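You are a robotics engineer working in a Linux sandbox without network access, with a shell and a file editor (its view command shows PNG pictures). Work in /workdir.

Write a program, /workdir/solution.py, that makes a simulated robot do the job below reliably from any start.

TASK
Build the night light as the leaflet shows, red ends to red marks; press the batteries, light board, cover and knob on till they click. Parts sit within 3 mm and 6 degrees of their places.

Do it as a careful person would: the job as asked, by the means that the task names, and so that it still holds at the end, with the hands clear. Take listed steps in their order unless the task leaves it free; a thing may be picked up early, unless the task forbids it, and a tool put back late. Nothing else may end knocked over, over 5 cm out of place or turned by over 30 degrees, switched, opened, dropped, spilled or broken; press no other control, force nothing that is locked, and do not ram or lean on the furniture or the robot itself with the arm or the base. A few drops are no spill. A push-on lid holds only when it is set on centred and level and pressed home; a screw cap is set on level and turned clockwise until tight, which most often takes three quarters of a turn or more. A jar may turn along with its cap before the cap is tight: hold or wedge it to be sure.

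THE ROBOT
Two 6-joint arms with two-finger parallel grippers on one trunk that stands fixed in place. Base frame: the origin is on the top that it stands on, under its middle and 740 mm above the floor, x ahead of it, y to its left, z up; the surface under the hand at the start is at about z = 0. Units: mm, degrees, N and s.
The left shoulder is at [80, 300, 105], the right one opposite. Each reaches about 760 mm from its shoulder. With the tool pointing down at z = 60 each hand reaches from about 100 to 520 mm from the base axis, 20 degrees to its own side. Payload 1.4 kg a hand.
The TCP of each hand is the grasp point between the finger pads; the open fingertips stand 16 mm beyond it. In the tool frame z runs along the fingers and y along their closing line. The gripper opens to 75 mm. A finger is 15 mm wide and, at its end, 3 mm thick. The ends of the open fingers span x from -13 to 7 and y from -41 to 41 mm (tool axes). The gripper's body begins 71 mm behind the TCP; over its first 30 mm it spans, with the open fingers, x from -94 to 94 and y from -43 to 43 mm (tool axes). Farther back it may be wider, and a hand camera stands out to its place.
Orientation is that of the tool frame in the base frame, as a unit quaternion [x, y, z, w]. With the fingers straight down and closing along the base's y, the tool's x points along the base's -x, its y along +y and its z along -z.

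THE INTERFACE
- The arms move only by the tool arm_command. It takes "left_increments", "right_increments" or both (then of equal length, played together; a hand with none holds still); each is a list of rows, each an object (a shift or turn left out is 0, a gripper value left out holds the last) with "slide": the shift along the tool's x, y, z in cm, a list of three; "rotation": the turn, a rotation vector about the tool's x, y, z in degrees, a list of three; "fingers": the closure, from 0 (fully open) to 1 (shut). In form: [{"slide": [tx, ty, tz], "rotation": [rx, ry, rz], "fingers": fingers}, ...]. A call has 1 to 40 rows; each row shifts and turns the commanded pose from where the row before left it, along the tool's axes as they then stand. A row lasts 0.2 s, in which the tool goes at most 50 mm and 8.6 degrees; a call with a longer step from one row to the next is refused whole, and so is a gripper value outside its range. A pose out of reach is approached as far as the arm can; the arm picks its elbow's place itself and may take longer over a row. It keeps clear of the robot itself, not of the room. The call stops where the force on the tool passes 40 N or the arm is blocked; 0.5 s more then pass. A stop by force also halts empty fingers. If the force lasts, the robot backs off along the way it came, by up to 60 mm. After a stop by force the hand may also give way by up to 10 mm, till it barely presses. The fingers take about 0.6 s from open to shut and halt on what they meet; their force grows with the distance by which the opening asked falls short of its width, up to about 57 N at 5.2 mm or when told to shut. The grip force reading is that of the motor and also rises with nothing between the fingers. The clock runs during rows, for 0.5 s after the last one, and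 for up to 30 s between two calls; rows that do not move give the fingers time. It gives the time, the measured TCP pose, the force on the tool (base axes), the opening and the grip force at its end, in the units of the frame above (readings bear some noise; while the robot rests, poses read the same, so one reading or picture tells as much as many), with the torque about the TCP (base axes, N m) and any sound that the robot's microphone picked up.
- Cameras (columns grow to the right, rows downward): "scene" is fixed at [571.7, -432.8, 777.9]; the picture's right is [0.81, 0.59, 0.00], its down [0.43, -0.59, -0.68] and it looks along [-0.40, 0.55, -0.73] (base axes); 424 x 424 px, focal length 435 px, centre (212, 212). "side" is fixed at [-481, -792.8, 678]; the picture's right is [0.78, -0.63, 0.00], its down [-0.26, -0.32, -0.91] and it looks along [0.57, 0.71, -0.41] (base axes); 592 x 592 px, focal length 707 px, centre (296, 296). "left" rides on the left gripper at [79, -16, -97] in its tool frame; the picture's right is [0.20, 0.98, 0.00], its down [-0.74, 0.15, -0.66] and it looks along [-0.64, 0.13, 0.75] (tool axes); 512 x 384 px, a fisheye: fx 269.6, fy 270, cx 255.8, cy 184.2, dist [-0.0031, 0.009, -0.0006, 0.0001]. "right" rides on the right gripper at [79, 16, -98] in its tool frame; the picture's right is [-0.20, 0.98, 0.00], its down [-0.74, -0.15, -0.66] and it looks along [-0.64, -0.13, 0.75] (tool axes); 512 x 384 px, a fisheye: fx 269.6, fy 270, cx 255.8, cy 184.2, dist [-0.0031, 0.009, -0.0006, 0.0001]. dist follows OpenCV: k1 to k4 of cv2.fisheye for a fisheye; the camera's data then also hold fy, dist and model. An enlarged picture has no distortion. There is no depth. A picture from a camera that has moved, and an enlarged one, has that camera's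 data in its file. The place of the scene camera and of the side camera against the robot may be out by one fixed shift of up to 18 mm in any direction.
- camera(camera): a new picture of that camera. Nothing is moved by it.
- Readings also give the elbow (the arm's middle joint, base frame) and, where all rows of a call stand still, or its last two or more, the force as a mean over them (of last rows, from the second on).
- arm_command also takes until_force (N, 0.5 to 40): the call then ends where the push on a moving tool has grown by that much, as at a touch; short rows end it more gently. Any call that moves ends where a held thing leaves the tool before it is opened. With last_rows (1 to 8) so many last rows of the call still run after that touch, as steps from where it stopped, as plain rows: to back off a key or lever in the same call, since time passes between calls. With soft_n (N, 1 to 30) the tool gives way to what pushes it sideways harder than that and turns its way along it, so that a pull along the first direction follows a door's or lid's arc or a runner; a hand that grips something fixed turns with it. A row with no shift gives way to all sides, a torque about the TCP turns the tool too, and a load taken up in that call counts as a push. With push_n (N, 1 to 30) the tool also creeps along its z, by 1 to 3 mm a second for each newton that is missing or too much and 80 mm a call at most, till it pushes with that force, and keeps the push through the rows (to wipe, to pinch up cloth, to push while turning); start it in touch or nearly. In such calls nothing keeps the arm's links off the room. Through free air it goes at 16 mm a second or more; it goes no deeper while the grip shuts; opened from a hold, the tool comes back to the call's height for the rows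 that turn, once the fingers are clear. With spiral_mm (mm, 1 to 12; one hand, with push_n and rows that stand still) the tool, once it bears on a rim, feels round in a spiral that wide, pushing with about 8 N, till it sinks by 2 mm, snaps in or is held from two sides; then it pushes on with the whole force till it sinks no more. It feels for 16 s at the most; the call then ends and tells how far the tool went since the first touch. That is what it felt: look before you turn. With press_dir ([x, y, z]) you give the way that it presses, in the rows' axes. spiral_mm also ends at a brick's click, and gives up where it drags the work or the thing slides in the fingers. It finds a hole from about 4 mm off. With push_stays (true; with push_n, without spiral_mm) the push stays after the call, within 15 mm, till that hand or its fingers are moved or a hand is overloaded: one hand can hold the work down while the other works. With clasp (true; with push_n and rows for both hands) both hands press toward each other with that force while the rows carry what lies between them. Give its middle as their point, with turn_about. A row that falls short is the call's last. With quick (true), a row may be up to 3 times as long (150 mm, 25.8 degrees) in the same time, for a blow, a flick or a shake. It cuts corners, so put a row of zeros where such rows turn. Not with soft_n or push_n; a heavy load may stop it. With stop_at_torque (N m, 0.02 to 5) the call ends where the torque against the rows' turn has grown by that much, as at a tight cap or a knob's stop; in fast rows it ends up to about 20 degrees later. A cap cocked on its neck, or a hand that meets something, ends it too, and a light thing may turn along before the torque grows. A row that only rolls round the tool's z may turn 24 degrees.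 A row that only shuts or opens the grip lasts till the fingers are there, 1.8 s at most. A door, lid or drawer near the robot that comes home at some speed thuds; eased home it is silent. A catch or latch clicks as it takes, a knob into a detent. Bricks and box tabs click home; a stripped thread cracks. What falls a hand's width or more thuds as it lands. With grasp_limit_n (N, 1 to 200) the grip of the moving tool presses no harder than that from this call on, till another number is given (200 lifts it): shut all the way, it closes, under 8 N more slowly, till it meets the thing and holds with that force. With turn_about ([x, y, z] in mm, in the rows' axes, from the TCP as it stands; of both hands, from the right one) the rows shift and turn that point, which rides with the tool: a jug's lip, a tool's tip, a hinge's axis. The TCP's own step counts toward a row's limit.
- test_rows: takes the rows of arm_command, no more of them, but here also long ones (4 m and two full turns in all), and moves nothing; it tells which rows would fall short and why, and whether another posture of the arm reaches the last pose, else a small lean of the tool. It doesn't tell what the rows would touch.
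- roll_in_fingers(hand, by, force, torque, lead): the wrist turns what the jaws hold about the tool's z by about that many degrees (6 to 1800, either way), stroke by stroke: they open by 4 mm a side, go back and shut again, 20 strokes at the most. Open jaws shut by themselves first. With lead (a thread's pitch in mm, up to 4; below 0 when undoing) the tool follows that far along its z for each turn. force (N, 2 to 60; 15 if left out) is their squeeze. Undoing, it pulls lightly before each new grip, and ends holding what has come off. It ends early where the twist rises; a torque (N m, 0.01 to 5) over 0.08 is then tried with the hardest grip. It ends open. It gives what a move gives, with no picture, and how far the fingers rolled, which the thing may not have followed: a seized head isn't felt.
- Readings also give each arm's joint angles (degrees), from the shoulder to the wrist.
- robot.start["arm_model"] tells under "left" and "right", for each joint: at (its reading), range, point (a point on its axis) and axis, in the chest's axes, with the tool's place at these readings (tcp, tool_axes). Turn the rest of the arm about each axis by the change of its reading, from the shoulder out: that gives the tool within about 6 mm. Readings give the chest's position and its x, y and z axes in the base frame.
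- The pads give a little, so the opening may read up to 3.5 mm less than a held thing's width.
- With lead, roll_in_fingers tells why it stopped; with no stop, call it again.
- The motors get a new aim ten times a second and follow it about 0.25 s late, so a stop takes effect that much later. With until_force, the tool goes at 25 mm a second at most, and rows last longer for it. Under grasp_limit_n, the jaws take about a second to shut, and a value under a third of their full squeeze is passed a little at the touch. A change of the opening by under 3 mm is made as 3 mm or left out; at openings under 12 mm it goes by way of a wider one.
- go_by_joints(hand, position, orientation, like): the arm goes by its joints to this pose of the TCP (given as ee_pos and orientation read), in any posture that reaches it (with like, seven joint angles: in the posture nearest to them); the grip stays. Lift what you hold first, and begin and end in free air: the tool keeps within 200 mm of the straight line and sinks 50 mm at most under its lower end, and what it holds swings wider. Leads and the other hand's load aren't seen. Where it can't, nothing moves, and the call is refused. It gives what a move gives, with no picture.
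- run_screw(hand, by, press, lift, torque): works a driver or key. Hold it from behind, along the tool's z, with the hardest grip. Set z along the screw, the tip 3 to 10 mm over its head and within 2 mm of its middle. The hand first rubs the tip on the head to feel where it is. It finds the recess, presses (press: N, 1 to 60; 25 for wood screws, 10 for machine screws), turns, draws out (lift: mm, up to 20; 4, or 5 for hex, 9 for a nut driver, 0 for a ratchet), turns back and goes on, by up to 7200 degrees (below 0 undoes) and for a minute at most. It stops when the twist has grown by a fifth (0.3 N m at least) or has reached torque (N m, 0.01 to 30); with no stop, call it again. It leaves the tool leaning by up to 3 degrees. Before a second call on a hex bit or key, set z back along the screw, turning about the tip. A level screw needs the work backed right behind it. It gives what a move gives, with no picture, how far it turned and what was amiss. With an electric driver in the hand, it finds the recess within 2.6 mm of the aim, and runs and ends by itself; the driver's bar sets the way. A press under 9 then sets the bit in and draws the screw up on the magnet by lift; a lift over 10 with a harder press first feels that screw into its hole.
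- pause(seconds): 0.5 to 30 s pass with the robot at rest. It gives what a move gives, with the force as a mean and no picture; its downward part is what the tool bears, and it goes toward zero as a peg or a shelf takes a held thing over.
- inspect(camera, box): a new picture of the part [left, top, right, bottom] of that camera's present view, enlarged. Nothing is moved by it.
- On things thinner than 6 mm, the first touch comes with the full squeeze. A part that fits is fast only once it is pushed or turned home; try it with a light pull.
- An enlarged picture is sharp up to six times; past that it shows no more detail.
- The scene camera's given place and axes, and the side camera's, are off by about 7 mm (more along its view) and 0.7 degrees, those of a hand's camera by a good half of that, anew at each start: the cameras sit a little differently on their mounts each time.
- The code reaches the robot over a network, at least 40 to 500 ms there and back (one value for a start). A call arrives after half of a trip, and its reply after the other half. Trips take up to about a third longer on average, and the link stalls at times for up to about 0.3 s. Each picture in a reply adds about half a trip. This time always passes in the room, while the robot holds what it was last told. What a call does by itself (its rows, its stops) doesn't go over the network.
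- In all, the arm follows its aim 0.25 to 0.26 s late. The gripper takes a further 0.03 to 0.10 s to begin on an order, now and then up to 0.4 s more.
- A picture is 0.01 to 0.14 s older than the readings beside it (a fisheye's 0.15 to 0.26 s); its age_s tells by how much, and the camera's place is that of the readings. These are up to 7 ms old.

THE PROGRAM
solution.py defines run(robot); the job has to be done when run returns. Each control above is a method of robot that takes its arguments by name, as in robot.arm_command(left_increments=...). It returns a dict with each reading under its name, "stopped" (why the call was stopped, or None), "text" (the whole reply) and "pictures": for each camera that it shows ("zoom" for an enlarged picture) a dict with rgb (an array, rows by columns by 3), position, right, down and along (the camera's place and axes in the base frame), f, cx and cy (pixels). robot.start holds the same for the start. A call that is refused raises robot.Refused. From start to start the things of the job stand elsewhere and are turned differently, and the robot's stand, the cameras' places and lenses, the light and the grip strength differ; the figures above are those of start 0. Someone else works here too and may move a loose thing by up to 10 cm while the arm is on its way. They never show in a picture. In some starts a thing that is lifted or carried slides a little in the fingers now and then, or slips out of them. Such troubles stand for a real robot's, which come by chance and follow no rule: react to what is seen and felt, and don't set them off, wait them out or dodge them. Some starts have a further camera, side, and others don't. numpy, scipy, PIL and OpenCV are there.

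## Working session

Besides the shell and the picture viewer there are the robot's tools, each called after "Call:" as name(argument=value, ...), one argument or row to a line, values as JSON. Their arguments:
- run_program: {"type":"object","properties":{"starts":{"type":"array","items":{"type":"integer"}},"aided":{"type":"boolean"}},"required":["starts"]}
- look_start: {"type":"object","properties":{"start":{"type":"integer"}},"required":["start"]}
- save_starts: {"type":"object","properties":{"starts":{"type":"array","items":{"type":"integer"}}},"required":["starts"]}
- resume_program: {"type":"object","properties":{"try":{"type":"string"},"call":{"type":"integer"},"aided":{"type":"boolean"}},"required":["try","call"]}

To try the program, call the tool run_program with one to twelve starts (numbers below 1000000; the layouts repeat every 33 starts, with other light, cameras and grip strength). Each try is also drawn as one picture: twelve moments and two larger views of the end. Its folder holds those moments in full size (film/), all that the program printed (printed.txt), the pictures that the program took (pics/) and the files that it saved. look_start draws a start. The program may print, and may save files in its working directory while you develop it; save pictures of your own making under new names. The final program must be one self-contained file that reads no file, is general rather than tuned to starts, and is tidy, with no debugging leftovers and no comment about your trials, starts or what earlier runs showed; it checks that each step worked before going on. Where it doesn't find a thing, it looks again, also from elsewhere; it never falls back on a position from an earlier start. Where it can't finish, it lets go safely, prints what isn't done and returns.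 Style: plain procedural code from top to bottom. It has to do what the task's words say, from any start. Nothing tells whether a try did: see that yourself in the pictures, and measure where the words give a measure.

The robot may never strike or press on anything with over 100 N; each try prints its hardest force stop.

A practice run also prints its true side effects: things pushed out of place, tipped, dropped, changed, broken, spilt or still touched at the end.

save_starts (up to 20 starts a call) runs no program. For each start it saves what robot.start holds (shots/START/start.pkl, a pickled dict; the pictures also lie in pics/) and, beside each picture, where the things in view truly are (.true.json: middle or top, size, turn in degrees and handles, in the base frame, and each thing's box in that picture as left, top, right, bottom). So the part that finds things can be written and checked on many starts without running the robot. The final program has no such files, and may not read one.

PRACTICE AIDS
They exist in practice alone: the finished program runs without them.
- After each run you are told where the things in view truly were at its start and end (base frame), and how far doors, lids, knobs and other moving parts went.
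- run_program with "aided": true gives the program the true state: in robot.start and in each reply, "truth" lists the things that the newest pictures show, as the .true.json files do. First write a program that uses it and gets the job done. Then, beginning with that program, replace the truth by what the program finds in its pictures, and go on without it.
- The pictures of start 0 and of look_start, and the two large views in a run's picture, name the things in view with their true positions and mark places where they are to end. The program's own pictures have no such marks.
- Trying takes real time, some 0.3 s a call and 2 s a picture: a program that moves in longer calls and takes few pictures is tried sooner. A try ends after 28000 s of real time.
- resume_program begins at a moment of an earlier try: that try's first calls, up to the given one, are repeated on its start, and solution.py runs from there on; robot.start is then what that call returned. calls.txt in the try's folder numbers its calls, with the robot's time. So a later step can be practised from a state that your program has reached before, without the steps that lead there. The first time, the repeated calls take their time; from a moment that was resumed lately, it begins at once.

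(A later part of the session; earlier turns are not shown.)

```bash
cd /workdir && cat lib/70_handling.py lib/90_run.py
```

```text
# ---------------------------------------------------------------- handling the parts

# How far over its seat a part first meets what it goes onto, and how far over it it rests until it is pressed.
RIM = {**{name: 13 for name in BATTERIES}, "board": 4, "cover": 17, "knob": 12, **{name: 13.5 for name in PANELS}}
REST = {**{name: 5 for name in BATTERIES}, "board": 2, "cover": 1.5, "knob": 2, **{name: 0 for name in PANELS}}
ASIDES = ((0, 0), (0, 0), (0, 1.2), (0, -1.2), (1.5, 0), (-1.5, 0), (0, 2.4), (0, -2.4))


def joints_for(job, hand, tool):
    return true_joints(arm_errors(job, hand), tool, hand)


def go(job, hand, tool, opening=None):
    """Travel to a true pose of the tool."""
    q = joints_for(job, hand, tool)
    if joint_room(q) < 0 or not (park(job, OTHER[hand]) and travel(job, hand, q, opening)):
        raise Setback("the " + hand + " hand found no way")


def look_again(job, hand, name):
    """Look for a thing from elsewhere. If it is not there, it counts as lost."""
    anchor = anchor_of(job, name)[0]
    if not look_at(job, hand, anchor, 230, camera_pose(job, hand)[:3, 3]):
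        job["last seen"][anchor] = thing_pose(job, anchor)[:3, 3]
        forget(job, anchor)
        raise Setback("the " + anchor + " is not where it was")


def approach(job, hand, name, hover, opening=None):
    """Bring the hand to the pose that hover() gives, and look at the thing from there."""
    go(job, hand, hover(), opening)
    if not observe(job, hand, name):
        look_again(job, hand, name)
        go(job, hand, hover(), opening)
    miss = gap(tool_pose(job, hand), hover())
    if length(miss[:3]) > 12 or length(miss[3:]) > 8:
        raise Setback("the " + name + " has moved")
    if length(miss[:3]) > 4:
        glide(job, hand, hover())
        observe(job, hand, name)


def unsure(job, hand, name, tool):
    """Whether a thing's place against the hand is known too roughly to go near it."""
    _, slopes = predict(job, hand, name, job["state"], joints_for(job, hand, tool))
    return np.trace((slopes @ job["doubt"] @ slopes.T)[:3, :3]) > 6 ** 2


def take(job, name, pick):
    """Grasp a part and lift it."""
    hand, grip = pick["hand"], pick["grip"]
    arm, opening = job["arms"][hand], min(75, grip["width"] + PLAY["take"] + 2)

    def tool_at(height):
        return shift(z=height + pick["lift"]) @ thing_pose(job, name) @ pick["turn"] @ grip["tool"]

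    if unsure(job, hand, name, tool_at(0)):
        park(job, OTHER[hand])
        look_again(job, hand, name)
    approach(job, hand, name, lambda: tool_at(RISE[name]), opening)
    if joint_room(joints_for(job, hand, tool_at(0))) < 0:
        raise Setback("the " + name + " is out of this hand's reach")
    glide(job, hand, tool_at(0), 6)
    settle(job, hand, tool_at(0), 1.2, tries=3)
    if length(gap(tool_pose(job, hand), tool_at(0))[:3]) < 4:
        set_fingers(job, hand, 0)
    SAY(job, 'closed', name, arm["opening"], gap(tool_pose(job, hand), tool_at(0)))
    if not max(grip["width"] - 4, 2) < arm["opening"] < grip["width"] + 2:
        set_fingers(job, hand, opening)
        glide(job, hand, tool_at(RISE[name]), 6)
        loosen(job, name, 4, 6)
        raise Setback("the fingers missed the " + name)
    lifted = tool_at(RISE[name])
    arm.update(holds=name, width=grip["width"], grip=inv(tool_pose(job, hand)) @ thing_pose(job, name) @ pick["turn"])
    arm["grip"][1, 3] = inv(grip["tool"])[1, 3]
    forget(job, name)
    glide(job, hand, lifted, 6)
    observe_held(job, hand)


def release(job, hand, rise):
    """Take the load off the part, open the fingers and draw them up."""
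    arm = job["arms"][hand]
    glide(job, hand, tool_pose(job, hand), 2, free=False)
    arm["holds"], upward = None, tool_pose(job, hand)
    set_fingers(job, hand, min(75, max(13, arm["width"] + 8)))
    heights = np.arange(5, rise + 11, 5.0)
    reached = joint_room(joints_for(job, hand, shift(z=heights) @ upward)) > 0
    glide(job, hand, shift(z=max(heights[reached], default=rise)) @ upward, 8)


def held_grip(arm):
    return {"tool": inv(arm["grip"]), "width": arm["width"]}


def lay_down(job, hand):
    """Lay the held part on the table, where it can be taken in a better way."""
    arm = job["arms"][hand]
    name = arm["holds"]
    T, like = choose_halt(job, hand, name, held_grip(arm))
    if T is None:
        raise Setback("there is no spot to lay down the " + name)
    SAY(job, 'halt', name, T[:3, 3])
    go(job, hand, shift(z=RISE[name]) @ T @ like @ inv(arm["grip"]))
    observe_held(job, hand)
    glide(job, hand, shift(z=6) @ T @ like @ inv(arm["grip"]), 6)
    glide(job, hand, shift(z=-3) @ T @ like @ inv(arm["grip"]), 2, free=False)
    release(job, hand, RISE[name])
    expect(job, name, T, lying_doubt(name, 3, 4))
    observe(job, hand, name)


def press(job, hand, forces):
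    """Press the held part down with each of these forces in turn, till it clicks."""
    arm = job["arms"][hand]
    start, clicks = arm["aim"], job["clicks"]
    for force in forces:
        aim = start + yielding(job, hand, np.array([0, 0, -force]), arm["grip"][:3, 3])
        if send(job, hand, np.vstack([np.linspace(arm["aim"], aim, 5)[1:]] + [aim] * 3)) or job["clicks"] > clicks:
            break
    SAY(job, '  pressed', force, job["clicks"] > clicks)
    send(job, hand, np.linspace(arm["aim"], start, 6)[1:])


def look_past_cover(job, hand, hover):
    """The cover hides the base below it, so look at the base from either side first."""
    room, balls = surroundings(job, hand, parked=True), arm_balls(job, hand)
    sides = joints_for(job, hand, shift(z=10) @ hover @ shift(y=(105, -105)))
    sides = sides[(joint_room(sides) > 2) & (clearance(job, hand, sides, balls, room) > 8)]
    park(job, OTHER[hand])
    if not any([travel(job, hand, q) and observe(job, hand, "base") for q in sides]):
        look_again(job, hand, "base")


def insert(job, hand, like):
    """Set the held part on its place and press it home. Tells whether it sits; then the hand has let go of it."""
    arm = job["arms"][hand]
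    name = arm["holds"]
    holder, place = PLACES[name]

    def tool_at(height, aside=(0, 0)):
        return thing_pose(job, holder) @ shift(*aside, height) @ place @ like @ inv(arm["grip"])

    def height():
        return (inv(place_of(job, name)) @ tool_pose(job, hand) @ arm["grip"])[2, 3]

    if unsure(job, hand, holder, tool_at(0)):
        park(job, OTHER[hand])
        look_again(job, hand, holder)
    if name == "cover":
        look_past_cover(job, hand, tool_at(RISE[name]))
        go(job, hand, tool_at(RISE[name]))
    else:
        approach(job, hand, holder, lambda: tool_at(RISE[name]))
    for aside in ASIDES:
        observe_held(job, hand)
        if joint_room(joints_for(job, hand, np.array([tool_at(0), tool_at(RIM[name] + 3)]))).min() < 0:
            raise Setback("the " + name + " sits badly in the fingers")
        glide(job, hand, tool_at(RIM[name] + 3, aside), 5)
        if name != "cover":
            observe(job, hand, holder)
        settle(job, hand, tool_at(RIM[name] + 2, aside), 0.6, arm["grip"][:3, 3])
        clicks = job["clicks"]
        glide(job, hand, tool_at(REST[name] - 3, aside), 2, free=False)
        SAY(job, 'down', name, aside, gap(place_of(job, name) @ like, tool_pose(job, hand) @ arm["grip"]), arm["force"])
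        if height() < REST[name] + 3 and job["clicks"] == clicks:
            press(job, hand, (4,) if name in PANELS else range(6, 37, 5))
        if height() < 2 if name in PANELS else job["clicks"] > clicks:
            release(job, hand, RISE[name])
            job["fitted"][name] = holder, place @ like if name in PANELS else place
            loosen(job, holder, 0.5, 0.4)
            return True
        glide(job, hand, shift(z=RIM[name] + 4 - height()) @ tool_pose(job, hand), 3, free=False)
        loosen(job, holder, 0.7, 0.5)
    glide(job, hand, tool_at(RISE[name]), 5)
    return False


def join_lamp(job):
    """With the cover on, the lamp is known by the cover."""
    T, down = thing_pose(job, "cover"), inv(PLACES["cover"][1])
    inside_parts = {name: ("cover", down @ place) for name, (holder, place) in job["fitted"].items() if holder == "base"}
    del job["anchors"]["base"]
    job["fitted"].update(inside_parts, base=("cover", down))
    expect(job, "cover", T, spread((4, 4, 0.5), (0.3, 0.3, 2)))


def find_lost(job):
    """Search again for whatever has gone missing."""
    held = [arm["holds"] for arm in job["arms"].values()]
    for name in MODELS:
        if name not in (*job["anchors"], *job["fitted"], *held, "rest"):
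            if name not in MARKS or not search(job, [name], job["last seen"].get(name)):
                raise Trouble("the " + name + " was not found")


def fit_part(job, name):
    """Bring a part to its place, by way of the table where one grip does not serve for both ends."""
    for _ in range(14):
        try:
            find_lost(job)
            hand = next((hand for hand, arm in job["arms"].items() if arm["holds"]), None)
            if hand is None:
                pick = best_pick(job, name, thing_pose(job, name), rate_place(job, name))
                SAY(job, '=====', name, pick["hand"], 'score %.0f' % pick["score"], pick["direct"], 'pitch %.0f' % np.degrees(np.arccos(-pick["grip"]["tool"][2, 2])))
                KEEP(job, 'pick ' + name)
                if pick["score"] < UNFIT / 2:
                    raise Trouble("no hand can take the " + name)
                take(job, name, pick)
                hand = pick["hand"]
                job["arms"][hand]["direct"] = pick["direct"]
            arm = job["arms"][hand]
            (score,), (like,), _ = rate_grips(job, hand, name, place_of(job, name), [held_grip(arm)], "fit")
            if arm["direct"] and score > UNFIT / 2 and insert(job, hand, like):
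                if name == "cover":
                    join_lamp(job)
                observe(job, hand, name)
                return
            if name not in PANELS:
                arm["direct"] = False
                lay_down(job, hand)
        except Setback as setback:
            print("Trying again:", setback)
            SAY(job, 'SETBACK', setback)
    raise Trouble("the " + name + " could not be fitted")


# ---------------------------------------------------------------- the job

def begin(robot):
    """All that the program knows and keeps up to date."""
    job = {"robot": robot, "random": np.random.default_rng(0), "clicks": 0, "last seen": {}, "anchors": {}, "fitted": {},
           "state": np.zeros(44 + 6 * len(MODELS)), "doubt": np.diag(np.r_[ARM_SPREAD, ARM_SPREAD, np.zeros(6 * len(MODELS))] ** 2),
           "arms": {hand: {"holds": None, "looked from": np.zeros(6)} for hand in SIDE}}
    job["fitted"].update({name: ("rack", shift(0, y, 6)) for name, y in zip(PANELS, RACK_Y)})
    take_readings(job, robot.start)
    for hand, arm in job["arms"].items():
        lens = prepare(robot.start["pictures"].get(hand) or robot.camera(camera=hand)["pictures"][hand])
        arm.update(aim=arm["q"], droop=np.zeros(6), lens=lens, tone=lens["tone"], mount=inv(arm["read"]) @ lens["camera"])
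    job["known ground"] = np.array([T[:2, 3] for hand, arm in job["arms"].items()
                                    for T in (FOOT[hand], FOOT[hand] @ shift(-70, -30 * SIDE[hand]), arm["read"])])
    return job


def raise_hand(job, hand):
    """Up and back, where nothing on the table can be met."""
    arm = job["arms"][hand]
    q = arm["q"]
    outward = turn(Z, q[0]) @ turn(Y, -15) @ turn(Z, -q[0])
    lifted = shift(z=70) @ pose(outward[:3, :3] @ arm["read"][:3, :3], arm["read"][:3, 3])
    if glide(job, hand, lifted, 20.0) or not swing(job, hand, [np.r_[q[0], PARKED[hand][1:5], q[5]]]):
        raise Trouble("the " + hand + " arm is blocked")




def run(robot):
    job, done = begin(robot), []
    try:
        for hand in SIDE:
            raise_hand(job, hand)
            find_mount(job, hand)
        survey(job)
        KEEP(job, 'surveyed')
        for name in PLACES:
            fit_part(job, name)
            done.append(name)
    except Trouble as trouble:
        print("Stopped:", trouble)
    for hand in SIDE:
        park(job, hand)
    left = [name for name in PLACES if name not in done]
    print("Not fitted: " + ", ".join(left) if left else "The night light is built.")
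```

```bash
cd /workdir && cat lib/10_geometry.py lib/20_models.py
```

```text
"""Builds the night light: two batteries, light board, cover, knob and four panels go onto the lamp base.

All lengths are in mm. A pose is a 4 x 4 matrix; most functions also take stacks of poses.
"""
import cv2
import numpy as np
from scipy.spatial import ConvexHull
from scipy.spatial.transform import Rotation

X, Y, Z = range(3)


# ---------------------------------------------------------------- poses

def shift(x=0.0, y=0.0, z=0.0):
    offset = np.stack(np.broadcast_arrays(x, y, z), -1)
    T = np.tile(np.eye(4), offset.shape[:-1] + (1, 1))
    T[..., :3, 3] = offset
    return T


def turn(axis, degrees):
    angle, i, j = np.radians(degrees), (axis + 1) % 3, (axis + 2) % 3
    T = np.tile(np.eye(4), np.shape(angle) + (1, 1))
    T[..., i, i] = T[..., j, j] = np.cos(angle)
    T[..., j, i], T[..., i, j] = np.sin(angle), -np.sin(angle)
    return T


def pose(axes, position):
    T = shift(*position)
    T[:3, :3] = axes
    return T


def inv(T):
    return np.linalg.inv(T)


def apply(T, points):
    return np.asarray(points, float) @ np.swapaxes(T[..., :3, :3], -1, -2) + (T[..., None, :3, 3] if T.ndim > 2 else T[:3, 3])


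def nudge(step):
    """The pose that shifts by step[:3] and turns by the rotation vector step[3:] (degrees)."""
    step = np.asarray(step, float)
    T = shift(step[..., 0], step[..., 1], step[..., 2])
    T[..., :3, :3] = Rotation.from_rotvec(np.radians(step[..., 3:].reshape(-1, 3))).as_matrix().reshape(T.shape[:-2] + (3, 3))
    return T


def gap(A, B):
    """The step, in A's axes, that nudges A to B."""
    D = inv(A) @ B
    spin = Rotation.from_matrix(D[..., :3, :3].reshape(-1, 3, 3)).as_rotvec().reshape(D.shape[:-2] + (3,))
    return np.concatenate([D[..., :3, 3], np.degrees(spin)], -1)


def length(v):
    return np.linalg.norm(v, axis=-1)


def spread(mm, degrees):
    """Covariance of a pose."""
    return np.diag(np.r_[np.broadcast_to(mm, 3), np.broadcast_to(degrees, 3)] ** 2.0)


def ramp(x, low, high):
    return np.clip((x - low) / (high - low), 0.0, 1.0)


# ---------------------------------------------------------------- the arms

SIDE = {"left": 1.0, "right": -1.0}
FOOT = {hand: shift(60, 300 * side, 105) for hand, side in SIDE.items()}
SHOULDER, UPPER, FORE, BEND, WRIST = 20.0, 264.0, 252.25, 13.75, 74.0
WRIST_TO_TCP = shift(44.0, 0, 166.3)
JOINT_RANGE = np.array([(-148, 148), (-88, 118), (24, 175), (-88, 88), (-80, 80), (-118, 118)]).T
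DOWN = turn(Y, 180)


def frames(q, hand):
    """Frames of the upper arm, forearm, wrist link, roll housing and tool at the joint angles q."""
    q = np.moveaxis(np.asarray(q, float), -1, 0)
    upper = FOOT[hand] @ turn(Z, q[0]) @ shift(SHOULDER) @ turn(Y, q[1])
    fore = upper @ shift(z=UPPER) @ turn(Y, q[2] - BEND)
    wrist = fore @ shift(z=FORE) @ turn(Y, q[3] + BEND)
    housing = wrist @ shift(z=WRIST) @ turn(X, q[4])
    return upper, fore, wrist, housing, housing @ turn(Z, q[5]) @ WRIST_TO_TCP


def solve_joints(tool, hand):
    """Elbow-up joint angles for a tool pose; where the arm is too short, the elbow is straight."""
    W = inv(FOOT[hand]) @ tool @ inv(WRIST_TO_TCP)
    swing = np.degrees(np.arctan2(W[..., 1, 3], W[..., 0, 3]))
    M = turn(Z, -swing) @ W
    pitch = np.arctan2(-M[..., 0, 2], -M[..., 2, 2]) + np.pi
    r, z = M[..., 0, 3] - SHOULDER - WRIST * np.sin(pitch), M[..., 2, 3] - WRIST * np.cos(pitch)
    fold = np.arccos(np.clip((r * r + z * z - UPPER ** 2 - FORE ** 2) / (2 * UPPER * FORE), -1, 1))
    lift = np.arctan2(r, z) - np.arctan2(FORE * np.sin(fold), UPPER + FORE * np.cos(fold))
    tilt, roll = -np.arcsin(np.clip(M[..., 1, 2], -1, 1)), np.arctan2(M[..., 1, 0], M[..., 1, 1])
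    lift, fold, pitch, tilt, roll = np.degrees([lift, fold, pitch, tilt, roll])
    return np.stack([swing, lift, fold + BEND, pitch - lift - fold - BEND, tilt, roll], -1)


def joint_room(q):
    """Degrees by which the joints stay inside their working ranges."""
    return np.minimum(q - JOINT_RANGE[0], JOINT_RANGE[1] - q).min(-1)


# An arm's errors: joint offsets, the pose of its foot, the sag of four joints, and what is left over at the tool.
ARM_SPREAD = np.r_[2, 2, 2, 3.5, 3, 3, 12, 8, 8, 1, 1.5, 0.3, 0.4, 0.4, 1.5, 1.5, 0.7, 0.7, 0.7, 0.22, 0.22, 0.22]
OFFSETS, STAND, SAG, LEFT_OVER = slice(0, 6), slice(6, 12), slice(12, 16), slice(16, 22)


def joint_errors(errors, q, hand):
    *links, tool = frames(q, hand)
    weight = tool[..., :3, :] @ [-35, 0, -90, 1]
    levers = [np.cross(link[..., :3, axis], weight - link[..., :3, 3])[..., 2] for link, axis in zip(links, (Y, Y, Y, X))]
    sag = -errors[..., SAG] * np.stack(levers, -1) / 300
    return errors[..., OFFSETS] + np.concatenate([0 * sag[..., :1], sag, 0 * sag[..., :1]], -1)


def true_frames(errors, q, hand):
    """Where the links and the tool truly are when the joints read q."""
    stand = FOOT[hand] @ nudge(errors[..., STAND]) @ inv(FOOT[hand])
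    *links, tool = (stand @ link for link in frames(q + joint_errors(errors, q, hand), hand))
    return links + [tool @ nudge(errors[..., LEFT_OVER])]


def true_joints(errors, tool, hand):
    """What the joints must read for the tool to be truly at this pose."""
    stand = FOOT[hand] @ nudge(errors[STAND]) @ inv(FOOT[hand])
    q = solve_joints(inv(stand) @ tool @ inv(nudge(errors[LEFT_OVER])), hand)
    return q - joint_errors(errors, q - errors[OFFSETS], hand)


# ---------------------------------------------------------------- shapes made of convex solids

# name: log(R/G), log(B/G) and log brightness against the grey table, and the spread of the hue in degrees
COLOURS = {
    "table": (0, 0, 0, 0), "dark": (0, 0, -1.2, 0), "white": (0, 0, 0.3, 0), "metal": (0, 0, -0.1, 0),
    "shade": (0, 0, -1.0, 0), "red": (0.9, -0.05, -0.7, 16), "orange": (0.58, -0.72, -0.5, 16),
    "wood": (0.16, -0.40, -0.1, 16), "yellow": (0.17, -0.8, -0.1, 14), "brown": (0.33, -0.30, -0.9, 14),
    "green": (-0.6, -0.6, -0.7, 14), "cell": (-0.5, -0.28, -0.8, 16), "blue": (-0.45, 0.52, -0.5, 20),
    "purple": (0.38, 0.62, -0.7, 22), "paper": (0, 0, 0.2, 0)}
NAMES = list(COLOURS)
TONES = np.array(list(COLOURS.values()), float)


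def box(x, y, z):
    return np.array([(i, j, k) for i in x for j in y for k in z], float)


def drum(x, y, z, radius, sides=24):
    """An upright cylinder."""
    a = np.arange(sides) * 2 * np.pi / sides
    return np.array([(x + radius * np.cos(t), y + radius * np.sin(t), k) for k in z for t in a])


def patch(x, y, z):
    """A printed mark on a level face."""
    return box(x, y, (z, z + 0.05))


def model_of(solids):
    """Planes and edges of a list of (corner points, colour name)."""
    planes, first, ends, normals, owner, count = [], [], [], [], [], 0
    for n, (points, _) in enumerate(solids):
        hull = ConvexHull(points)
        eq = hull.equations
        face = (np.abs(eq[:, None] - eq[None]).max(-1) < 1e-6).argmax(1)
        first.append(sum(map(len, planes)))
        planes.append(eq[np.unique(face)])
        for i, beside in enumerate(hull.neighbors):
            for k, j in enumerate(beside):
                if i < j and face[i] != face[j]:
                    ends.append(count + np.delete(hull.simplices[i], k))
                    normals.append((eq[i, :3], eq[j, :3]))
                    owner.append(n)
        count += len(points)
    return {"points": np.vstack([p for p, _ in solids]), "planes": np.vstack(planes).astype(np.float32),
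            "first": np.array(first), "ends": np.array(ends), "normals": np.array(normals), "owner": np.array(owner),
            "colour": np.array([NAMES.index(c) for _, c in solids])}


# ---------------------------------------------------------------- the kit

PANELS = {"wave": "blue", "hill": "green", "mountain": "purple", "sun": "orange"}
BATTERIES = ("first battery", "second battery")
SLOT_Y, RACK_Y, TAB = (2.5, 13.5, 24.5, 35.5), (-69, -23, 23, 69), 14.0
SHEET = shift(y=-96.5) @ turn(X, 62)


def base_solids():
    solids = [(box((-75, 75), (-50, 50), (0, 10)), "wood"),
              (np.vstack([box((-71.6, 71.6), (-46.6, 46.6), (10, 13)), box((-68.6, 68.6), (-43.6, 43.6), (16,))]), "dark"),
              (patch((-56.2, -48), (2.9, 35.1), 16), "red"), (drum(0, -28, (16, 30), 7.4, 12), "dark"),
              (drum(0, -28, (30, 30.5), 7.4, 12), "metal"), (drum(0, -28, (30.5, 53), 3, 12), "metal")]
    for side in (-1, 1):
        x = 40.1 * side
        solids += [(patch((-37.2, -26.9), (19 + 2.9 * side, 19 + 9.1 * side), 16), "yellow"),
                   (patch((x - 25.2, x - 16), (-11.7, -9.5), 16), "white"),
                   (patch((x + 16.1, x + 23.5), (-10, -7.3), 16), "red"), (patch((x + 18.5, x + 21.1), (-12.3, -4.9), 16), "red"),
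                   (box((x + 25.8, x + 28.5), (-33.9, -22.1), (16, 30.7)), "red"),
                   (box((x - 25.8, x - 28.5), (-33.9, -22.1), (16, 30.7)), "metal"),
                   (box((-44.5, 44.5), (19 + 19 * side, 19 + 22.3 * side), (16, 19)), "dark"),
                   (box((41 * side, 44.5 * side), (0, 38), (16, 19)), "dark")]
        solids += [(box((x + 18 * a, x + 24 * a), (-28 + 7.6 * b, -28 + 10 * b), (16, 26)), "dark")
                   for a in (-1, 1) for b in (-1, 1)]
    return solids


def cover_solids():
    slots = [(patch((-30.5, 30.5), (y - 2.45, y + 2.45), 43.2), "shade") for y in SLOT_Y]
    return [(box((-75, 75), (-50, 50), (0, 31.8)), "wood"), (box((-42, 42), (-5.7, 43.7), (31.8, 43.2)), "wood"),
            (drum(0, -28, (31.8, 31.85), 4.55, 12), "shade")] + slots


def board_solids():
    diodes = [(patch((x - 1.8, x + 1.8), (y - 1.85, y + 1.85), 14.3), "yellow")
              for x in -21 + 10.41 * np.arange(6) for y in (-7.77, 7.77)]
    return [(box((-40, 40), (-18, 18), (0, 14.25)), "white"), (patch((-37.8, -28.6), (-16.2, 16.2), 14.3), "red")] + diodes


def battery_solids():
    return [(drum(0, 0, ends, 7.1)[:, [2, 0, 1]], colour) for ends, colour in (((-25, 10.35), "cell"), ((10.35, 24.25), "red"))]


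def knob_solids():
    return [(np.vstack([drum(0, 0, (0, 15), 10.9), drum(0, 0, (17,), 9.4)]), "dark")]


def panel_top(name, x):
    """Height of a panel's upper edge over the foot of its tab."""
    x = np.abs(x)
    if name == "wave":
        return 45 + 4 * np.cos(2 * np.pi * x / 30)
    if name == "hill":
        return 64 - 9 * np.cos(2 * np.pi * x / 70)
    if name == "mountain":
        return np.interp(x, (0, 22, 38, 60), (100, 78, 90, 70))
    return np.where(x <= 42, 86 + np.sqrt(np.maximum(42 ** 2 - x ** 2, 0)), 80)


def slab(outline):
    return np.array([(x, y, z) for x, z in outline for y in (-2, 2)], float)


def panel_solids(name):
    if name == "sun":
        arc = np.linspace(0, np.pi, 19)
        pieces = [box((-60, 60), (-2, 2), (TAB, 80)), slab([(42, 70), *zip(42 * np.cos(arc), 86 + 42 * np.sin(arc)), (-42, 70)])]
    else:
        x = {"wave": np.linspace(-60, 60, 25), "hill": np.linspace(-60, 60, 19), "mountain": (-60, -38, -22, 0, 22, 38, 60)}[name]
        pieces = [slab([(a, TAB), (b, TAB), (a, panel_top(name, a)), (b, panel_top(name, b))]) for a, b in zip(x, x[1:])]
    return [(piece, PANELS[name]) for piece in [box((-30, 30), (-2, 2), (0, TAB))] + pieces]


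def rack_solids():
    walls = [(box((-35, 35), (y + 2.5 * side, y + 8.5 * side), (6, 19)), "brown") for y in RACK_Y for side in (-1, 1)]
    return [(box((-35, 35), (-87, 87), (0, 6)), "brown")] + walls


def rest_solids():
    return [(box((-32, 32), (-40, 40), (0, 3)), "brown")]


def leaflet_solids():
    return [(apply(SHEET, box((-210, 210), (0, 297), (-3, 0))), "paper")]


def hand_solids(opening):
    """The fingers and the gripper's body in the tool's frame."""
    sections = ((15.5, -4.7, 6.1, 0.1, 2.95), (2, -16.6, 6.15, 0, 5.25), (-13, -30.35, 6.55, 0.9, 7.9),
                (-46, -60.3, 6.2, 2.9, 22.05), (-58, -76.3, 6.2, 3.9, 26.5))
    solids = [(box((-94, 8), (-70, 70), (-92, -58)), "dark")]
    for side in (-1, 1):
        rings = [box((x0, x1), (side * (opening / 2 + y0), side * (opening / 2 + y1)), (z,)) for z, x0, x1, y0, y1 in sections]
        solids += [(np.vstack(pair), "dark") for pair in zip(rings, rings[1:])]
    return solids


SOLIDS = {"leaflet": leaflet_solids(), "base": base_solids(), "cover": cover_solids(), "rack": rack_solids(), "rest": rest_solids(),
          "board": board_solids(), **{name: battery_solids() for name in BATTERIES}, "knob": knob_solids(),
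          **{name: panel_solids(name) for name in PANELS}}
MODELS = {name: model_of(solids) for name, solids in SOLIDS.items()}

# Plainer shapes, to keep clear of.
BULK = {name: model_of([(points, "dark") for points in solids]) for name, solids in {
    "base": [box((-75, 75), (-50, 50), (0, 16)), box((-45, 45), (-3, 41), (0, 19)), box((-7, 7), (-35, -21), (0, 31)),
             box((-3, 3), (-31, -25), (0, 53))]
            + [box((x + 18 * a, x + 29 * a), (-38, -18), (0, 31)) for x in (-40, 40) for a in (-1, 1)],
    "cover": [box((-75, 75), (-50, 50), (0, 32)), box((-42, 42), (-5.7, 43.7), (0, 44))],
    "rack": [box((-35, 35), (-87, 87), (0, 19))], "board": [box((-40, 40), (-18, 18), (0, 14.3))],
    **{name: [drum(0, 0, (-25, 25), 7.3, 12)[:, [2, 0, 1]]] for name in BATTERIES}, "knob": [drum(0, 0, (0, 17), 11.2, 12)],
    "rest": [box((-32, 32), (-40, 40), (0, 3))] + [box((8 * a, 24 * a), (-32, 32), (0, 13)) for a in (-1, 1)],
    "leaflet": [np.vstack([box((-218, 218), (-105, 105), (0,)), box((-218, 218), (32, 55), (272,))])],
    "wave": [box((-60, 60), (-2, 2), (0, 49))], "hill": [box((-60, 60), (-2, 2), (0, 73))],
    "mountain": [slab([(-60, 0), (60, 0), (60, 70), (38, 90), (0, 100), (-38, 90), (-60, 70)])],
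    "sun": [box((-60, 60), (-2, 2), (0, 80)), drum(0, 86, (-2, 2), 43, 12)[:, [0, 2, 1]]]}.items()}

# In the order of the leaflet: what each part goes onto, and its place there.
PLACES = {"first battery": ("base", shift(-40.1, -28, 27.5)), "second battery": ("base", shift(40.1, -28, 27.5)),
          "board": ("base", shift(0, 19, 16)), "cover": ("base", shift(0, 0, 10)), "knob": ("cover", shift(0, -28, 33)),
          **{name: ("cover", shift(0, y, 30)) for name, y in zip(PANELS, SLOT_Y)}}
```

```bash
cd /workdir && cat lib/30_vision.py lib/35_leaflet.py lib/40_belief.py
```

```text
# ---------------------------------------------------------------- pictures

def log_colour(rgb):
    v = np.log(np.asarray(rgb, np.float32) + 6.0)
    return np.stack([v[..., 0] - v[..., 1], v[..., 2] - v[..., 1], v.mean(-1)], -1)


def table_tone(rgb):
    """Tone of the grey table: the commonest near-neutral colour among the brighter pixels."""
    f = log_colour(cv2.GaussianBlur(rgb, (0, 0), 1.5)[::3, ::3]).reshape(-1, 3)
    f = f[(np.hypot(f[:, 0] - 0.05, f[:, 1] + 0.05) < 0.27) & (f[:, 2] > 4.3)]
    if len(f) < 100:
        return np.array([0.03, -0.03, 5.0], np.float32)
    tone = np.median(f, 0)
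    for _ in range(3):
        near = f[np.hypot(f[:, 0] - tone[0], f[:, 1] - tone[1]) < 0.06]
        tone = np.median(near, 0) if len(near) else tone
    return tone


def prepare(picture, usual=None):
    """A picture with its colours put relative to the table's; usual is the tone that this camera mostly shows."""
    pic = dict(picture)
    rgb = np.ascontiguousarray(picture["rgb"])
    tone = table_tone(rgb)
    if usual is not None and (length(tone[:2] - usual[:2]) > 0.06 or abs(tone[2] - usual[2]) > 0.35):
        tone = usual
    smooth = cv2.GaussianBlur(rgb.astype(np.float32), (0, 0), 0.7)
    pic["tone"] = tone
    pic["feature"] = log_colour(smooth) - tone
    pic["balanced"] = smooth * np.exp(-np.array([tone[0], 0, tone[1]], np.float32) - tone[2])
    pic["size"], pic["open"] = np.array(rgb.shape[1::-1]), np.ones(rgb.shape[:2], np.float32)
    pic["camera"] = pose(np.array([picture["right"], picture["down"], picture["along"]]).T, picture["position"])
    return pic


def project(pic, P):
    """Pixel of points given in the camera's frame."""
    P = np.asarray(P, float)
    if pic.get("model") == "fisheye":
        r = np.hypot(P[..., 0], P[..., 1]) + 1e-9
        a = np.arctan2(r, P[..., 2])
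        k = a * np.polyval(np.r_[pic["dist"][::-1], 1.0], np.minimum(a * a, 2.0)) / r
    else:
        k = 1.0 / np.maximum(P[..., 2], 1e-3)
    return np.stack([pic["cx"] + pic["f"] * k * P[..., 0], pic["cy"] + pic.get("fy", pic["f"]) * k * P[..., 1]], -1) - 0.5


def rays(pic, uv):
    """Unit directions of pixels in the camera's frame."""
    m = (np.asarray(uv, float) + 0.5 - [pic["cx"], pic["cy"]]) / [pic["f"], pic.get("fy", pic["f"])]
    if pic.get("model") == "fisheye":
        r = np.hypot(m[..., 0], m[..., 1]) + 1e-9
        a = r
        for _ in range(3):
            a = r / np.polyval(np.r_[pic["dist"][::-1], 1.0], a * a)
        return np.concatenate([m * (np.sin(a) / r)[..., None], np.cos(a)[..., None]], -1)
    d = np.concatenate([m, np.ones(m.shape[:-1] + (1,))], -1)
    return d / length(d)[..., None]


def inside(pic, uv, border=0.0):
    return np.all((uv >= border) & (uv <= pic["size"] - 1 - border), -1)


def sample(image, uv):
    uv = uv.astype(np.float32)
    return cv2.remap(image, uv[..., 0], uv[..., 1], cv2.INTER_LINEAR, borderMode=cv2.BORDER_REPLICATE)


def likeness(feature, colour):
    """From 0 to 1: how much these pixels look like the colour with this number."""
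    a, b, light = feature[..., 0], feature[..., 1], feature[..., 2]
    ra, rb, _, width = TONES[colour]
    strength, name = np.hypot(a, b), NAMES[colour]
    if width:
        off = np.degrees(np.arctan2(a * rb - b * ra, a * ra + b * rb))
        like = ramp(strength / np.hypot(ra, rb), 0.2, 0.6) * np.exp(-0.5 * (off / width) ** 2)
        return like * ramp(strength, 1.05, 0.8) if name in ("wood", "brown") else like
    grey = ramp(strength, 0.3, 0.15)
    if name == "dark":
        return grey * ramp(light, -0.3, -0.9)
    if name == "shade":
        return ramp(light, -0.3, -0.9)
    if name in ("white", "paper"):
        return grey * ramp(light, -0.5, 0.15)
    return grey * ramp(light, -1.1, -0.6)


def colour_map(pic, colour, blur):
    key = ("map", colour, blur)
    if key not in pic:
        pic[key] = cv2.GaussianBlur(likeness(pic["feature"], colour).astype(np.float32), (0, 0), blur)
    return pic[key]


# ---------------------------------------------------------------- fitting a shape to a picture

def cast_rays(model, T, directions):
    """Distance to the model at pose T (camera frame) along each ray, and the solid that is met (-1: none)."""
    back = inv(T)
    planes = model["planes"]
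    toward = (directions @ back[:3, :3].T).astype(np.float32) @ planes[:, :3].T
    toward[toward == 0] = 1e-9
    t = -(planes[:, :3] @ back[:3, 3].astype(np.float32) + planes[:, 3]) / toward
    enter = np.maximum.reduceat(np.where(toward < 0, t, -np.inf), model["first"], axis=1)
    leave = np.minimum.reduceat(np.where(toward > 0, t, np.inf), model["first"], axis=1)
    enter[(enter > leave) | (enter < 0)] = np.inf
    distance = enter.min(1)
    return distance, np.where(np.isfinite(distance), enter.argmin(1), -1)


def colours_along(scene, directions):
    """Distance, model number and colour that each ray meets first in a list of (model, pose)."""
    distance = np.full(len(directions), np.inf)
    which, colour = np.full(len(directions), -1), np.zeros(len(directions), int)
    for n, (model, T) in enumerate(scene):
        d, solid = cast_rays(model, T, directions)
        nearer = d < distance
        distance[nearer], which[nearer], colour[nearer] = d[nearer], n, model["colour"][solid[nearer]]
    return distance, which, colour


def outline_samples(pic, model, T, others, spacing=7.0):
    """Points on the visible edges where the model's colour changes, with both colours and the edge's normal."""
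    eye = inv(T)[:3, 3]
    A, B = model["points"][model["ends"]].transpose(1, 0, 2)
    facing = np.einsum("ijk,ik->ij", model["normals"], eye - A) > 0
    ahead = (apply(T, A)[:, 2] > 20) & (apply(T, B)[:, 2] > 20)
    edge = np.flatnonzero((facing[:, 0] != facing[:, 1]) & ahead)
    pixels = length(project(pic, apply(T, A[edge])) - project(pic, apply(T, B[edge])))
    count = np.where(pixels > 2.5, np.clip(np.round(pixels / spacing), 1, 120), 0).astype(int)
    edge = np.repeat(edge, count)
    t = (np.arange(len(edge)) - np.repeat(np.cumsum(count) - count, count) + 0.5) / np.repeat(count, count)
    P = A[edge] + t[:, None] * (B - A)[edge]
    uv = project(pic, apply(T, P))
    keep = inside(pic, uv, 4)
    edge, t, P, uv = edge[keep], t[keep], P[keep], uv[keep]
    way = project(pic, apply(T, P + 1e-3 * (B - A)[edge])) - uv
    normal = way[:, ::-1] * [1, -1] / (length(way)[:, None] + 1e-12)
    outward = model["normals"][edge].sum(1)
    normal *= np.sign(np.sum((project(pic, apply(T, P + 0.01 * outward)) - uv) * normal, 1))[:, None]
    probes = rays(pic, uv[None] + np.array([-2.2, -0.3, 0.3, 2.2])[:, None, None] * normal).reshape(-1, 3)
    distance, which, colour = (v.reshape(4, -1) for v in colours_along([(model, T)] + list(others), probes))
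    own, depth = model["colour"][model["owner"][edge]], length(apply(T, P))
    keep = (which[1] == 0) & (colour[0] == own) & (colour[1] == own) & (colour[2] != own) & (colour[2] == colour[3])
    keep &= (distance[1] > depth - 4.0) & (distance[2] > depth - 1.5) & (distance[3] > depth - 4.0)
    for side in (-7.0, 7.0):
        keep &= colours_along(others, rays(pic, uv + side * normal))[0] > depth - 2.0
    return {"edge": edge[keep], "t": t[keep], "P": P[keep], "normal": normal[keep], "own": own[keep], "beyond": colour[2][keep]}


def find_edges(pic, samples, uv, reach):
    """Offset along each sample's normal to the best edge between its two colours, and how sure that is."""
    steps = np.arange(-reach - 3, reach + 4.0)
    line = uv[:, None] + steps[None, :, None] * samples["normal"][:, None]
    across = samples["normal"][:, None, ::-1] * [1.2, -1.2]
    rgb, feature = (sum(sample(pic[k], line + s * across) for s in (-1, 0, 1)) / 3 for k in ("balanced", "feature"))
    signal, score = np.zeros(line.shape[:2]), np.zeros((len(uv), len(steps) - 4))
    for own, beyond in set(zip(samples["own"], samples["beyond"])):
        m = (samples["own"] == own) & (samples["beyond"] == beyond)
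        tinted = [(c, sign) for c, sign in ((own, 1), (beyond, -1)) if TONES[c, 3]]
        brighter = np.sign(TONES[own, 2] - TONES[beyond, 2])
        if not tinted or "shade" in (NAMES[own], NAMES[beyond]):
            signal[m] = brighter * rgb[m].mean(-1)
            light = brighter * feature[m][..., 2]
            score[m] = ramp(light[:, :-4] - light[:, 4:], 0.05, 0.4)
            if NAMES[own] == "dark":
                score[m] *= ramp(np.hypot(feature[m][:, :-4, 0], feature[m][:, :-4, 1]), 0.45, 0.25)
            continue
        for c, sign in tinted:
            hue = np.exp([TONES[c, 0], 0, TONES[c, 1]])
            hue -= hue.mean()
            signal[m] += sign * rgb[m] @ (hue / length(hue))
            like = sign * likeness(feature[m], c)
            score[m] += ramp(like[:, :-4] - like[:, 4:], 0.05, 0.5) / len(tinted)
    slope = signal[:, 1:-3] - signal[:, 3:-1]
    left, mid, right = slope[:, :-2], slope[:, 1:-1], slope[:, 2:]
    peak = (mid >= left) & (mid > right) & (mid > 0.01)
    offset = steps[3:-3] + np.where(peak, 0.5 * (left - right) / np.minimum(left - 2 * mid + right, -1e-9), 0)
    sure = peak * score[:, 1:-1] * np.sqrt(np.maximum(mid, 0) / (mid.max(1, keepdims=True).clip(1e-6)))
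    sure *= inside(pic, line[:, 3:-3], 2)
    best = (sure * np.exp(-0.5 * (offset / (0.7 * reach)) ** 2)).argmax(1)
    rows = np.arange(len(uv))
    return offset[rows, best], sure[rows, best]


def edge_slopes(pic, T, P, normal):
    """Pixels of the points, and how they move along their normals with each part of a nudge."""
    C = apply(T, P)
    uv = project(pic, C)
    g = np.stack([np.sum((project(pic, C + 0.01 * axis) - uv) * normal, 1) / 0.01 for axis in T[:3, :3].T], 1)
    return uv, np.hstack([g, np.radians(np.cross(P, g))])


def fit_pose(pic, model, T, doubt, others=(), prior=None, reaches=(12, 12, 8, 5, 4, 3)):
    """Refine the model's pose T in the camera's frame by its edges. doubt is the covariance of the prior pose.

    Gives the pose, its covariance, the share of its edge points that were found, and their number; also the step
    from there to the pose that the edges alone tell, with its covariance (noise)."""
    prior = T if prior is None else prior
    known = inv(doubt)
    for n, reach in enumerate(reaches):
        if n % 2 == 0:
            samples = outline_samples(pic, model, T, others)
        if len(samples["P"]) < 8:
            return {"pose": prior, "doubt": doubt, "share": 0.0, "count": 0}
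        uv, J = edge_slopes(pic, T, samples["P"], samples["normal"])
        offset, sure = find_edges(pic, samples, uv, reach)
        step, pull = np.zeros(6), gap(T, prior)
        for scale in (reach, 0.6 * reach, max(0.4 * reach, 1.5), max(0.4 * reach, 1.5)):
            weight = sure * np.maximum(1 - ((offset - J @ step) / (1.5 * scale)) ** 2, 0) ** 2
            weight *= min(1.0, 80.0 / (weight.sum() + 1e-9))
            total = known + J.T @ (weight[:, None] * J)
            step = np.linalg.solve(total, known @ pull + J.T @ (weight * offset))
        T = T @ nudge(step)
        found = (sure > 0.2) & (np.abs(offset - J @ step) < 1.5)
    noise = inv(total - known + 1e-5 * np.eye(6))
    return {"pose": T, "doubt": inv(total), "share": float(found.mean()), "count": int(found.sum()),
            "step": noise @ J.T @ (weight * (offset - J @ step)), "noise": noise}


def match_colours(pic, model, T, others, reach):
    """Slide the model's coloured patches over the picture by up to reach pixels: best score and moved pose."""
    uv = project(pic, apply(T, model["points"]))
    low, high = uv.min(0), uv.max(0)
    rim = 0.15 * max(high - low)
    low, high = np.maximum(low - rim, -reach), np.minimum(high + rim, pic["size"] + reach)
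    if (high - low).min() < 4:
        return 0.0, T
    cell = max(1.0, np.sqrt(np.prod(high - low) / 1500))
    grid = np.stack(np.meshgrid(np.arange(low[0], high[0], cell), np.arange(low[1], high[1], cell)), -1)
    _, solid = cast_rays(model, T, rays(pic, grid).reshape(-1, 3))
    label = np.where(solid >= 0, model["colour"][solid], -1).reshape(grid.shape[:2])
    n = int(np.ceil(reach / cell))
    wide = np.stack(np.meshgrid(*(low[k] + cell * np.arange(-n, label.shape[1 - k] + n) for k in (0, 1))), -1)
    behind = colours_along(others, rays(pic, wide).reshape(-1, 3))[0] > length(apply(T, model["points"])).min()
    seen = (inside(pic, wide) & behind.reshape(wide.shape[:2])).astype(np.float32)
    score, shares = np.zeros((2 * n + 1, 2 * n + 1)), 0.0
    for colour in np.unique(label[label >= 0]):
        area = (label == colour).astype(np.float32)
        ring = cv2.dilate(area, np.ones((7, 7))) - area
        like = sample(colour_map(pic, colour, round(0.5 * cell + 0.5)), wide) * seen
        means = [cv2.matchTemplate(like, m, cv2.TM_CCORR) / (cv2.matchTemplate(seen, m, cv2.TM_CCORR) + 0.25 * m.sum() + 1)
                 for m in (area, ring)]
        share = min(area.sum(), 25.0) * (1.0 if TONES[colour, 3] or NAMES[colour] == "dark" else 0.3)
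        score += 1.25 * share * (means[0] - means[1])
        shares += share
    if not shares:
        return 0.0, T
    v, u = np.unravel_index(score.argmax(), score.shape)
    middle = (low + high) / 2
    a, b = rays(pic, middle), rays(pic, middle + cell * np.array([u - n, v - n]))
    return float(score.max() / shares), nudge(np.r_[0, 0, 0, np.degrees(np.cross(a, b))]) @ T


# ---------------------------------------------------------------- the leaflet, which stands in the arms' way

LEAFLET_FACE = """
..............................
.:::::...:::..................
......:::....:::.....::.....:.
..............................
..++:....++:.....:::....WWWw..
.+#+###::+++++:.:+++:..wWWWWw.
.:++##+.::++++.:+++++:.:++W+:.
.....:......:.....:::....:::..
......:::.....::.....::.....:.
......::.............:......:.
..ww:.....+b:....+gg.....pp...
.ww++www..:++....:++.....++...
.wwwwwww.wwwww...w::w...w:::..
.wwwwwww..:ww....:ww....:ww...
.:....w:...........::.:.......
......:w....:ow.....wwwwwwww..
...wo.......#p+.....wWWWoWWw..
...:o:.....:bb#.....ww++++Ww..
...:+:.....WW++w....wWWWWWWw..
...www.....wWWW.....wWWWWWWw..
..............................""".split()
INKS = {".": (0, 0, -0.05), ":": (0, 0, -0.34), "+": (0.04, -0.03, -0.73), "#": (0, 0, -1.14), "w": (0.07, -0.11, -0.32),
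        "W": (0.16, -0.24, -0.66), "b": (-0.15, 0.2, -1), "g": (-0.19, -0.18, -0.74), "p": (0.12, 0.21, -0.96), "o": (0.32, -0.15, -0.79)}


def leaflet_match(pic, poses, columns, blur):
    """How well the picture agrees with the leaflet's face at each of these poses in the camera's frame."""
    stress = np.float32([2.5, 2.5, 1])
    face = np.float32([[INKS[c] for c in row] for row in LEAFLET_FACE]) * stress
    face = cv2.resize(face, (columns, round(0.7 * columns)), interpolation=cv2.INTER_AREA)
    x, y = np.meshgrid(*((np.arange(n) + 0.5) / n for n in face.shape[1::-1]))
    points, face = apply(SHEET, np.stack([420 * x - 210, 297 - 297 * y, 0 * x], -1).reshape(-1, 3)), face.reshape(-1, 3)
    if ("ink", blur) not in pic:
        ink = pic["feature"] * stress
        ink[..., 2] -= cv2.blur(cv2.morphologyEx(ink[..., 2], cv2.MORPH_CLOSE, np.ones((41, 41))), (21, 21))
        pic["ink", blur] = cv2.GaussianBlur(ink, (0, 0), blur)
    scores = []
    for part in np.array_split(poses, len(poses) // 4000 + 1):
        uv = project(pic, apply(part, points))
        seen = (inside(pic, uv) * sample(pic["open"], uv))[..., None].astype(np.float32)
        count = seen.sum(1, keepdims=True) + 1e-3
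        a, b = (seen * (v - (seen * v).sum(1, keepdims=True) / count) for v in (sample(pic["ink", blur], uv), face))
        match = (a * b).sum((1, 2)) / np.sqrt(((a * a).sum((1, 2)) + 0.01 * count[:, 0, 0]) * (b * b).sum((1, 2)) + 1e-6)
        scores.append(match * ramp(count[:, 0, 0] / len(points), -0.1, 0.45))
    return np.concatenate(scores)


def refine_leaflet(pic, T, mm, degrees, random):
    """The best pose of the leaflet near T in the camera's frame, and how well it agrees."""
    steps, size = np.zeros((1, 6)), np.array([mm, mm, 0.5 * mm, 0.3 * degrees, 0.3 * degrees, degrees])
    for n in range(12):
        steps = np.vstack([steps[:1], steps[random.integers(len(steps), size=200)] + random.normal(0, 1, (200, 6)) * size * 0.72 ** n])
        scores = leaflet_match(pic, T @ nudge(steps), *((15, 4.0) if n < 3 else (30, 1.8)))
        steps = steps[np.argsort(0.004 * length(steps / size) ** 2 - scores)[:12]]
    return T @ nudge(steps[0]), float(scores.max())


def spot_leaflet(pic, camera, random):
    """The likeliest pose of the leaflet in the frame of a camera at this pose, and how well it agrees."""
    x, y, facing = (v.ravel() for v in np.meshgrid(np.arange(240, 900, 20), np.arange(-660, 661, 20), np.arange(-72, 73, 8)))
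    poses = inv(camera) @ shift(x, y) @ turn(Z, np.degrees(np.arctan2(y, x)) - 90 + facing)
    poses = poses[inside(pic, project(pic, apply(poses @ SHEET, [(0, 120, 0)])[:, 0]), -40)]
    if not len(poses):
        return np.eye(4), 0.0
    scores, found = leaflet_match(pic, poses, 15, 4.0), []
    for _ in range(4):
        T = poses[scores.argmax()]
        found.append(refine_leaflet(pic, T, 14.0, 5.0, random))
        scores[length(poses[:, :3, 3] - T[:3, 3]) < 50] = -1
    return max(found, key=lambda match: match[1])


# ---------------------------------------------------------------- what is known: one Kalman filter for arms and things

ARM_PART = {hand: np.arange(22) + 22 * n for n, hand in enumerate(SIDE)}
THING_PART = {name: np.arange(6) + 44 + 6 * n for n, name in enumerate(MODELS)}


def arm_errors(job, hand):
    return job["state"][ARM_PART[hand]]


def tool_pose(job, hand):
    return true_frames(arm_errors(job, hand), job["arms"][hand]["q"], hand)[-1]


def camera_pose(job, hand):
    return tool_pose(job, hand) @ job["arms"][hand]["mount"]


def anchor_of(job, name):
    """The thing with a pose of its own that this one is or sits on, and its place there."""
    return job["fitted"].get(name, (name, np.eye(4)))


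def thing_pose(job, name):
    anchor, place = anchor_of(job, name)
    return job["anchors"][anchor] @ nudge(job["state"][THING_PART[anchor]]) @ place


def thing_poses(job):
    """Poses of all the things that are known and in no hand."""
    carried = [name for name, (holder, _) in job["fitted"].items() if holder in job["anchors"]]
    return {name: thing_pose(job, name) for name in (*job["anchors"], *carried)}


def expect(job, name, T, doubt):
    """Forget what was known of a thing, and take it to be about at T."""
    part = THING_PART[name]
    job["fitted"].pop(name, None)
    job["anchors"][name], job["state"][part] = T, 0
    job["doubt"][part], job["doubt"][:, part] = 0, 0
    job["doubt"][np.ix_(part, part)] = doubt


def forget(job, name):
    job["anchors"].pop(name, None)
    job["fitted"].pop(name, None)


def whole(job, name):
    """The shape of a thing with all that sits on it."""
    parts = [(name, np.eye(4))] + [(part, place) for part, (holder, place) in job["fitted"].items() if holder == name]
    return model_of([(apply(place, points), colour) for part, place in parts for points, colour in SOLIDS[part]])


def place_of(job, name):
    holder, place = PLACES[name]
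    return thing_pose(job, holder) @ place


def loosen(job, name, mm, degrees):
    """Allow for a thing having slid on the table."""
    part = THING_PART[anchor_of(job, name)[0]]
    job["doubt"][np.ix_(part, part)] += spread((mm, mm, 0), (0, 0, 0 if name == "knob" else degrees))


def predict(job, hand, name, state, q=None):
    """A thing's pose in the frame of a hand's camera, and how that depends on the state."""
    (anchor, place), arm = anchor_of(job, name), job["arms"][hand]
    part = np.r_[ARM_PART[hand], THING_PART[anchor]]
    states = state[part] + 0.01 * np.eye(29, 28, -1)
    cameras = true_frames(states[:, :22], np.tile(arm["q"] if q is None else q, (29, 1)), hand)[-1] @ arm["mount"]
    T = inv(cameras) @ job["anchors"][anchor] @ nudge(states[:, 22:]) @ place
    slopes = np.zeros((6, len(state)))
    slopes[:, part] = gap(T[0], T[1:]).T / 0.01
    return T[0], slopes


def play_of(job, name):
    """Covariance of a part's pose against the thing that it sits on."""
    if name not in job["fitted"]:
        return spread(0, 0)
    return spread((1, 0.5, 0.5), (2, 0.5, 0.7)) if name in PANELS else spread(0.6, 1)


def renew_left_over(job, hand):
    """The unexplained part of an arm's error holds only near where it was last seen."""
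    arm, part = job["arms"][hand], ARM_PART[hand][LEFT_OVER]
    keep = 0.8 * np.exp(-length((arm["q"] - arm["looked from"]) * JOINT_TRAVEL) / 200)
    arm["looked from"] = arm["q"]
    job["state"][part] *= keep
    job["doubt"][part] *= keep
    job["doubt"][:, part] *= keep
    job["doubt"][part, part] += (1 - keep ** 2) * ARM_SPREAD[LEFT_OVER] ** 2


def believe(job, hand, name, fit, limit=80):
    """Take in a thing's fitted pose, unless it is too unlike what was expected."""
    state, doubt = job["state"], job["doubt"]
    size, eye = np.ptp(MODELS[name]["points"], axis=0).max(), inv(fit["pose"])[:3, 3]
    depth = np.r_[eye, 0, 0, 0] * (0.3 + length(eye) / 500) / size
    noise = fit["noise"] + np.outer(depth, depth) + spread(0.15 + length(eye) / 2000, 0.05 + (10 + length(eye) / 10) / size)
    noise += play_of(job, name)
    for _ in range(3):
        T, slopes = predict(job, hand, name, state)
        surprise = gap(T, fit["pose"]) + fit["step"] + slopes @ (state - job["state"])
        weight = inv(slopes @ doubt @ slopes.T + noise)
        oddness = surprise @ weight @ surprise
        if oddness > 16:
            weight = inv(slopes @ doubt @ slopes.T + noise * oddness / 16)
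        gain = doubt @ slopes.T @ weight
        state = job["state"] + gain @ surprise
    fit["oddness"] = oddness
    if oddness > limit:
        return False
    doubt = doubt - gain @ slopes @ doubt
    job["state"], job["doubt"] = state, (doubt + doubt.T) / 2
    return True
```

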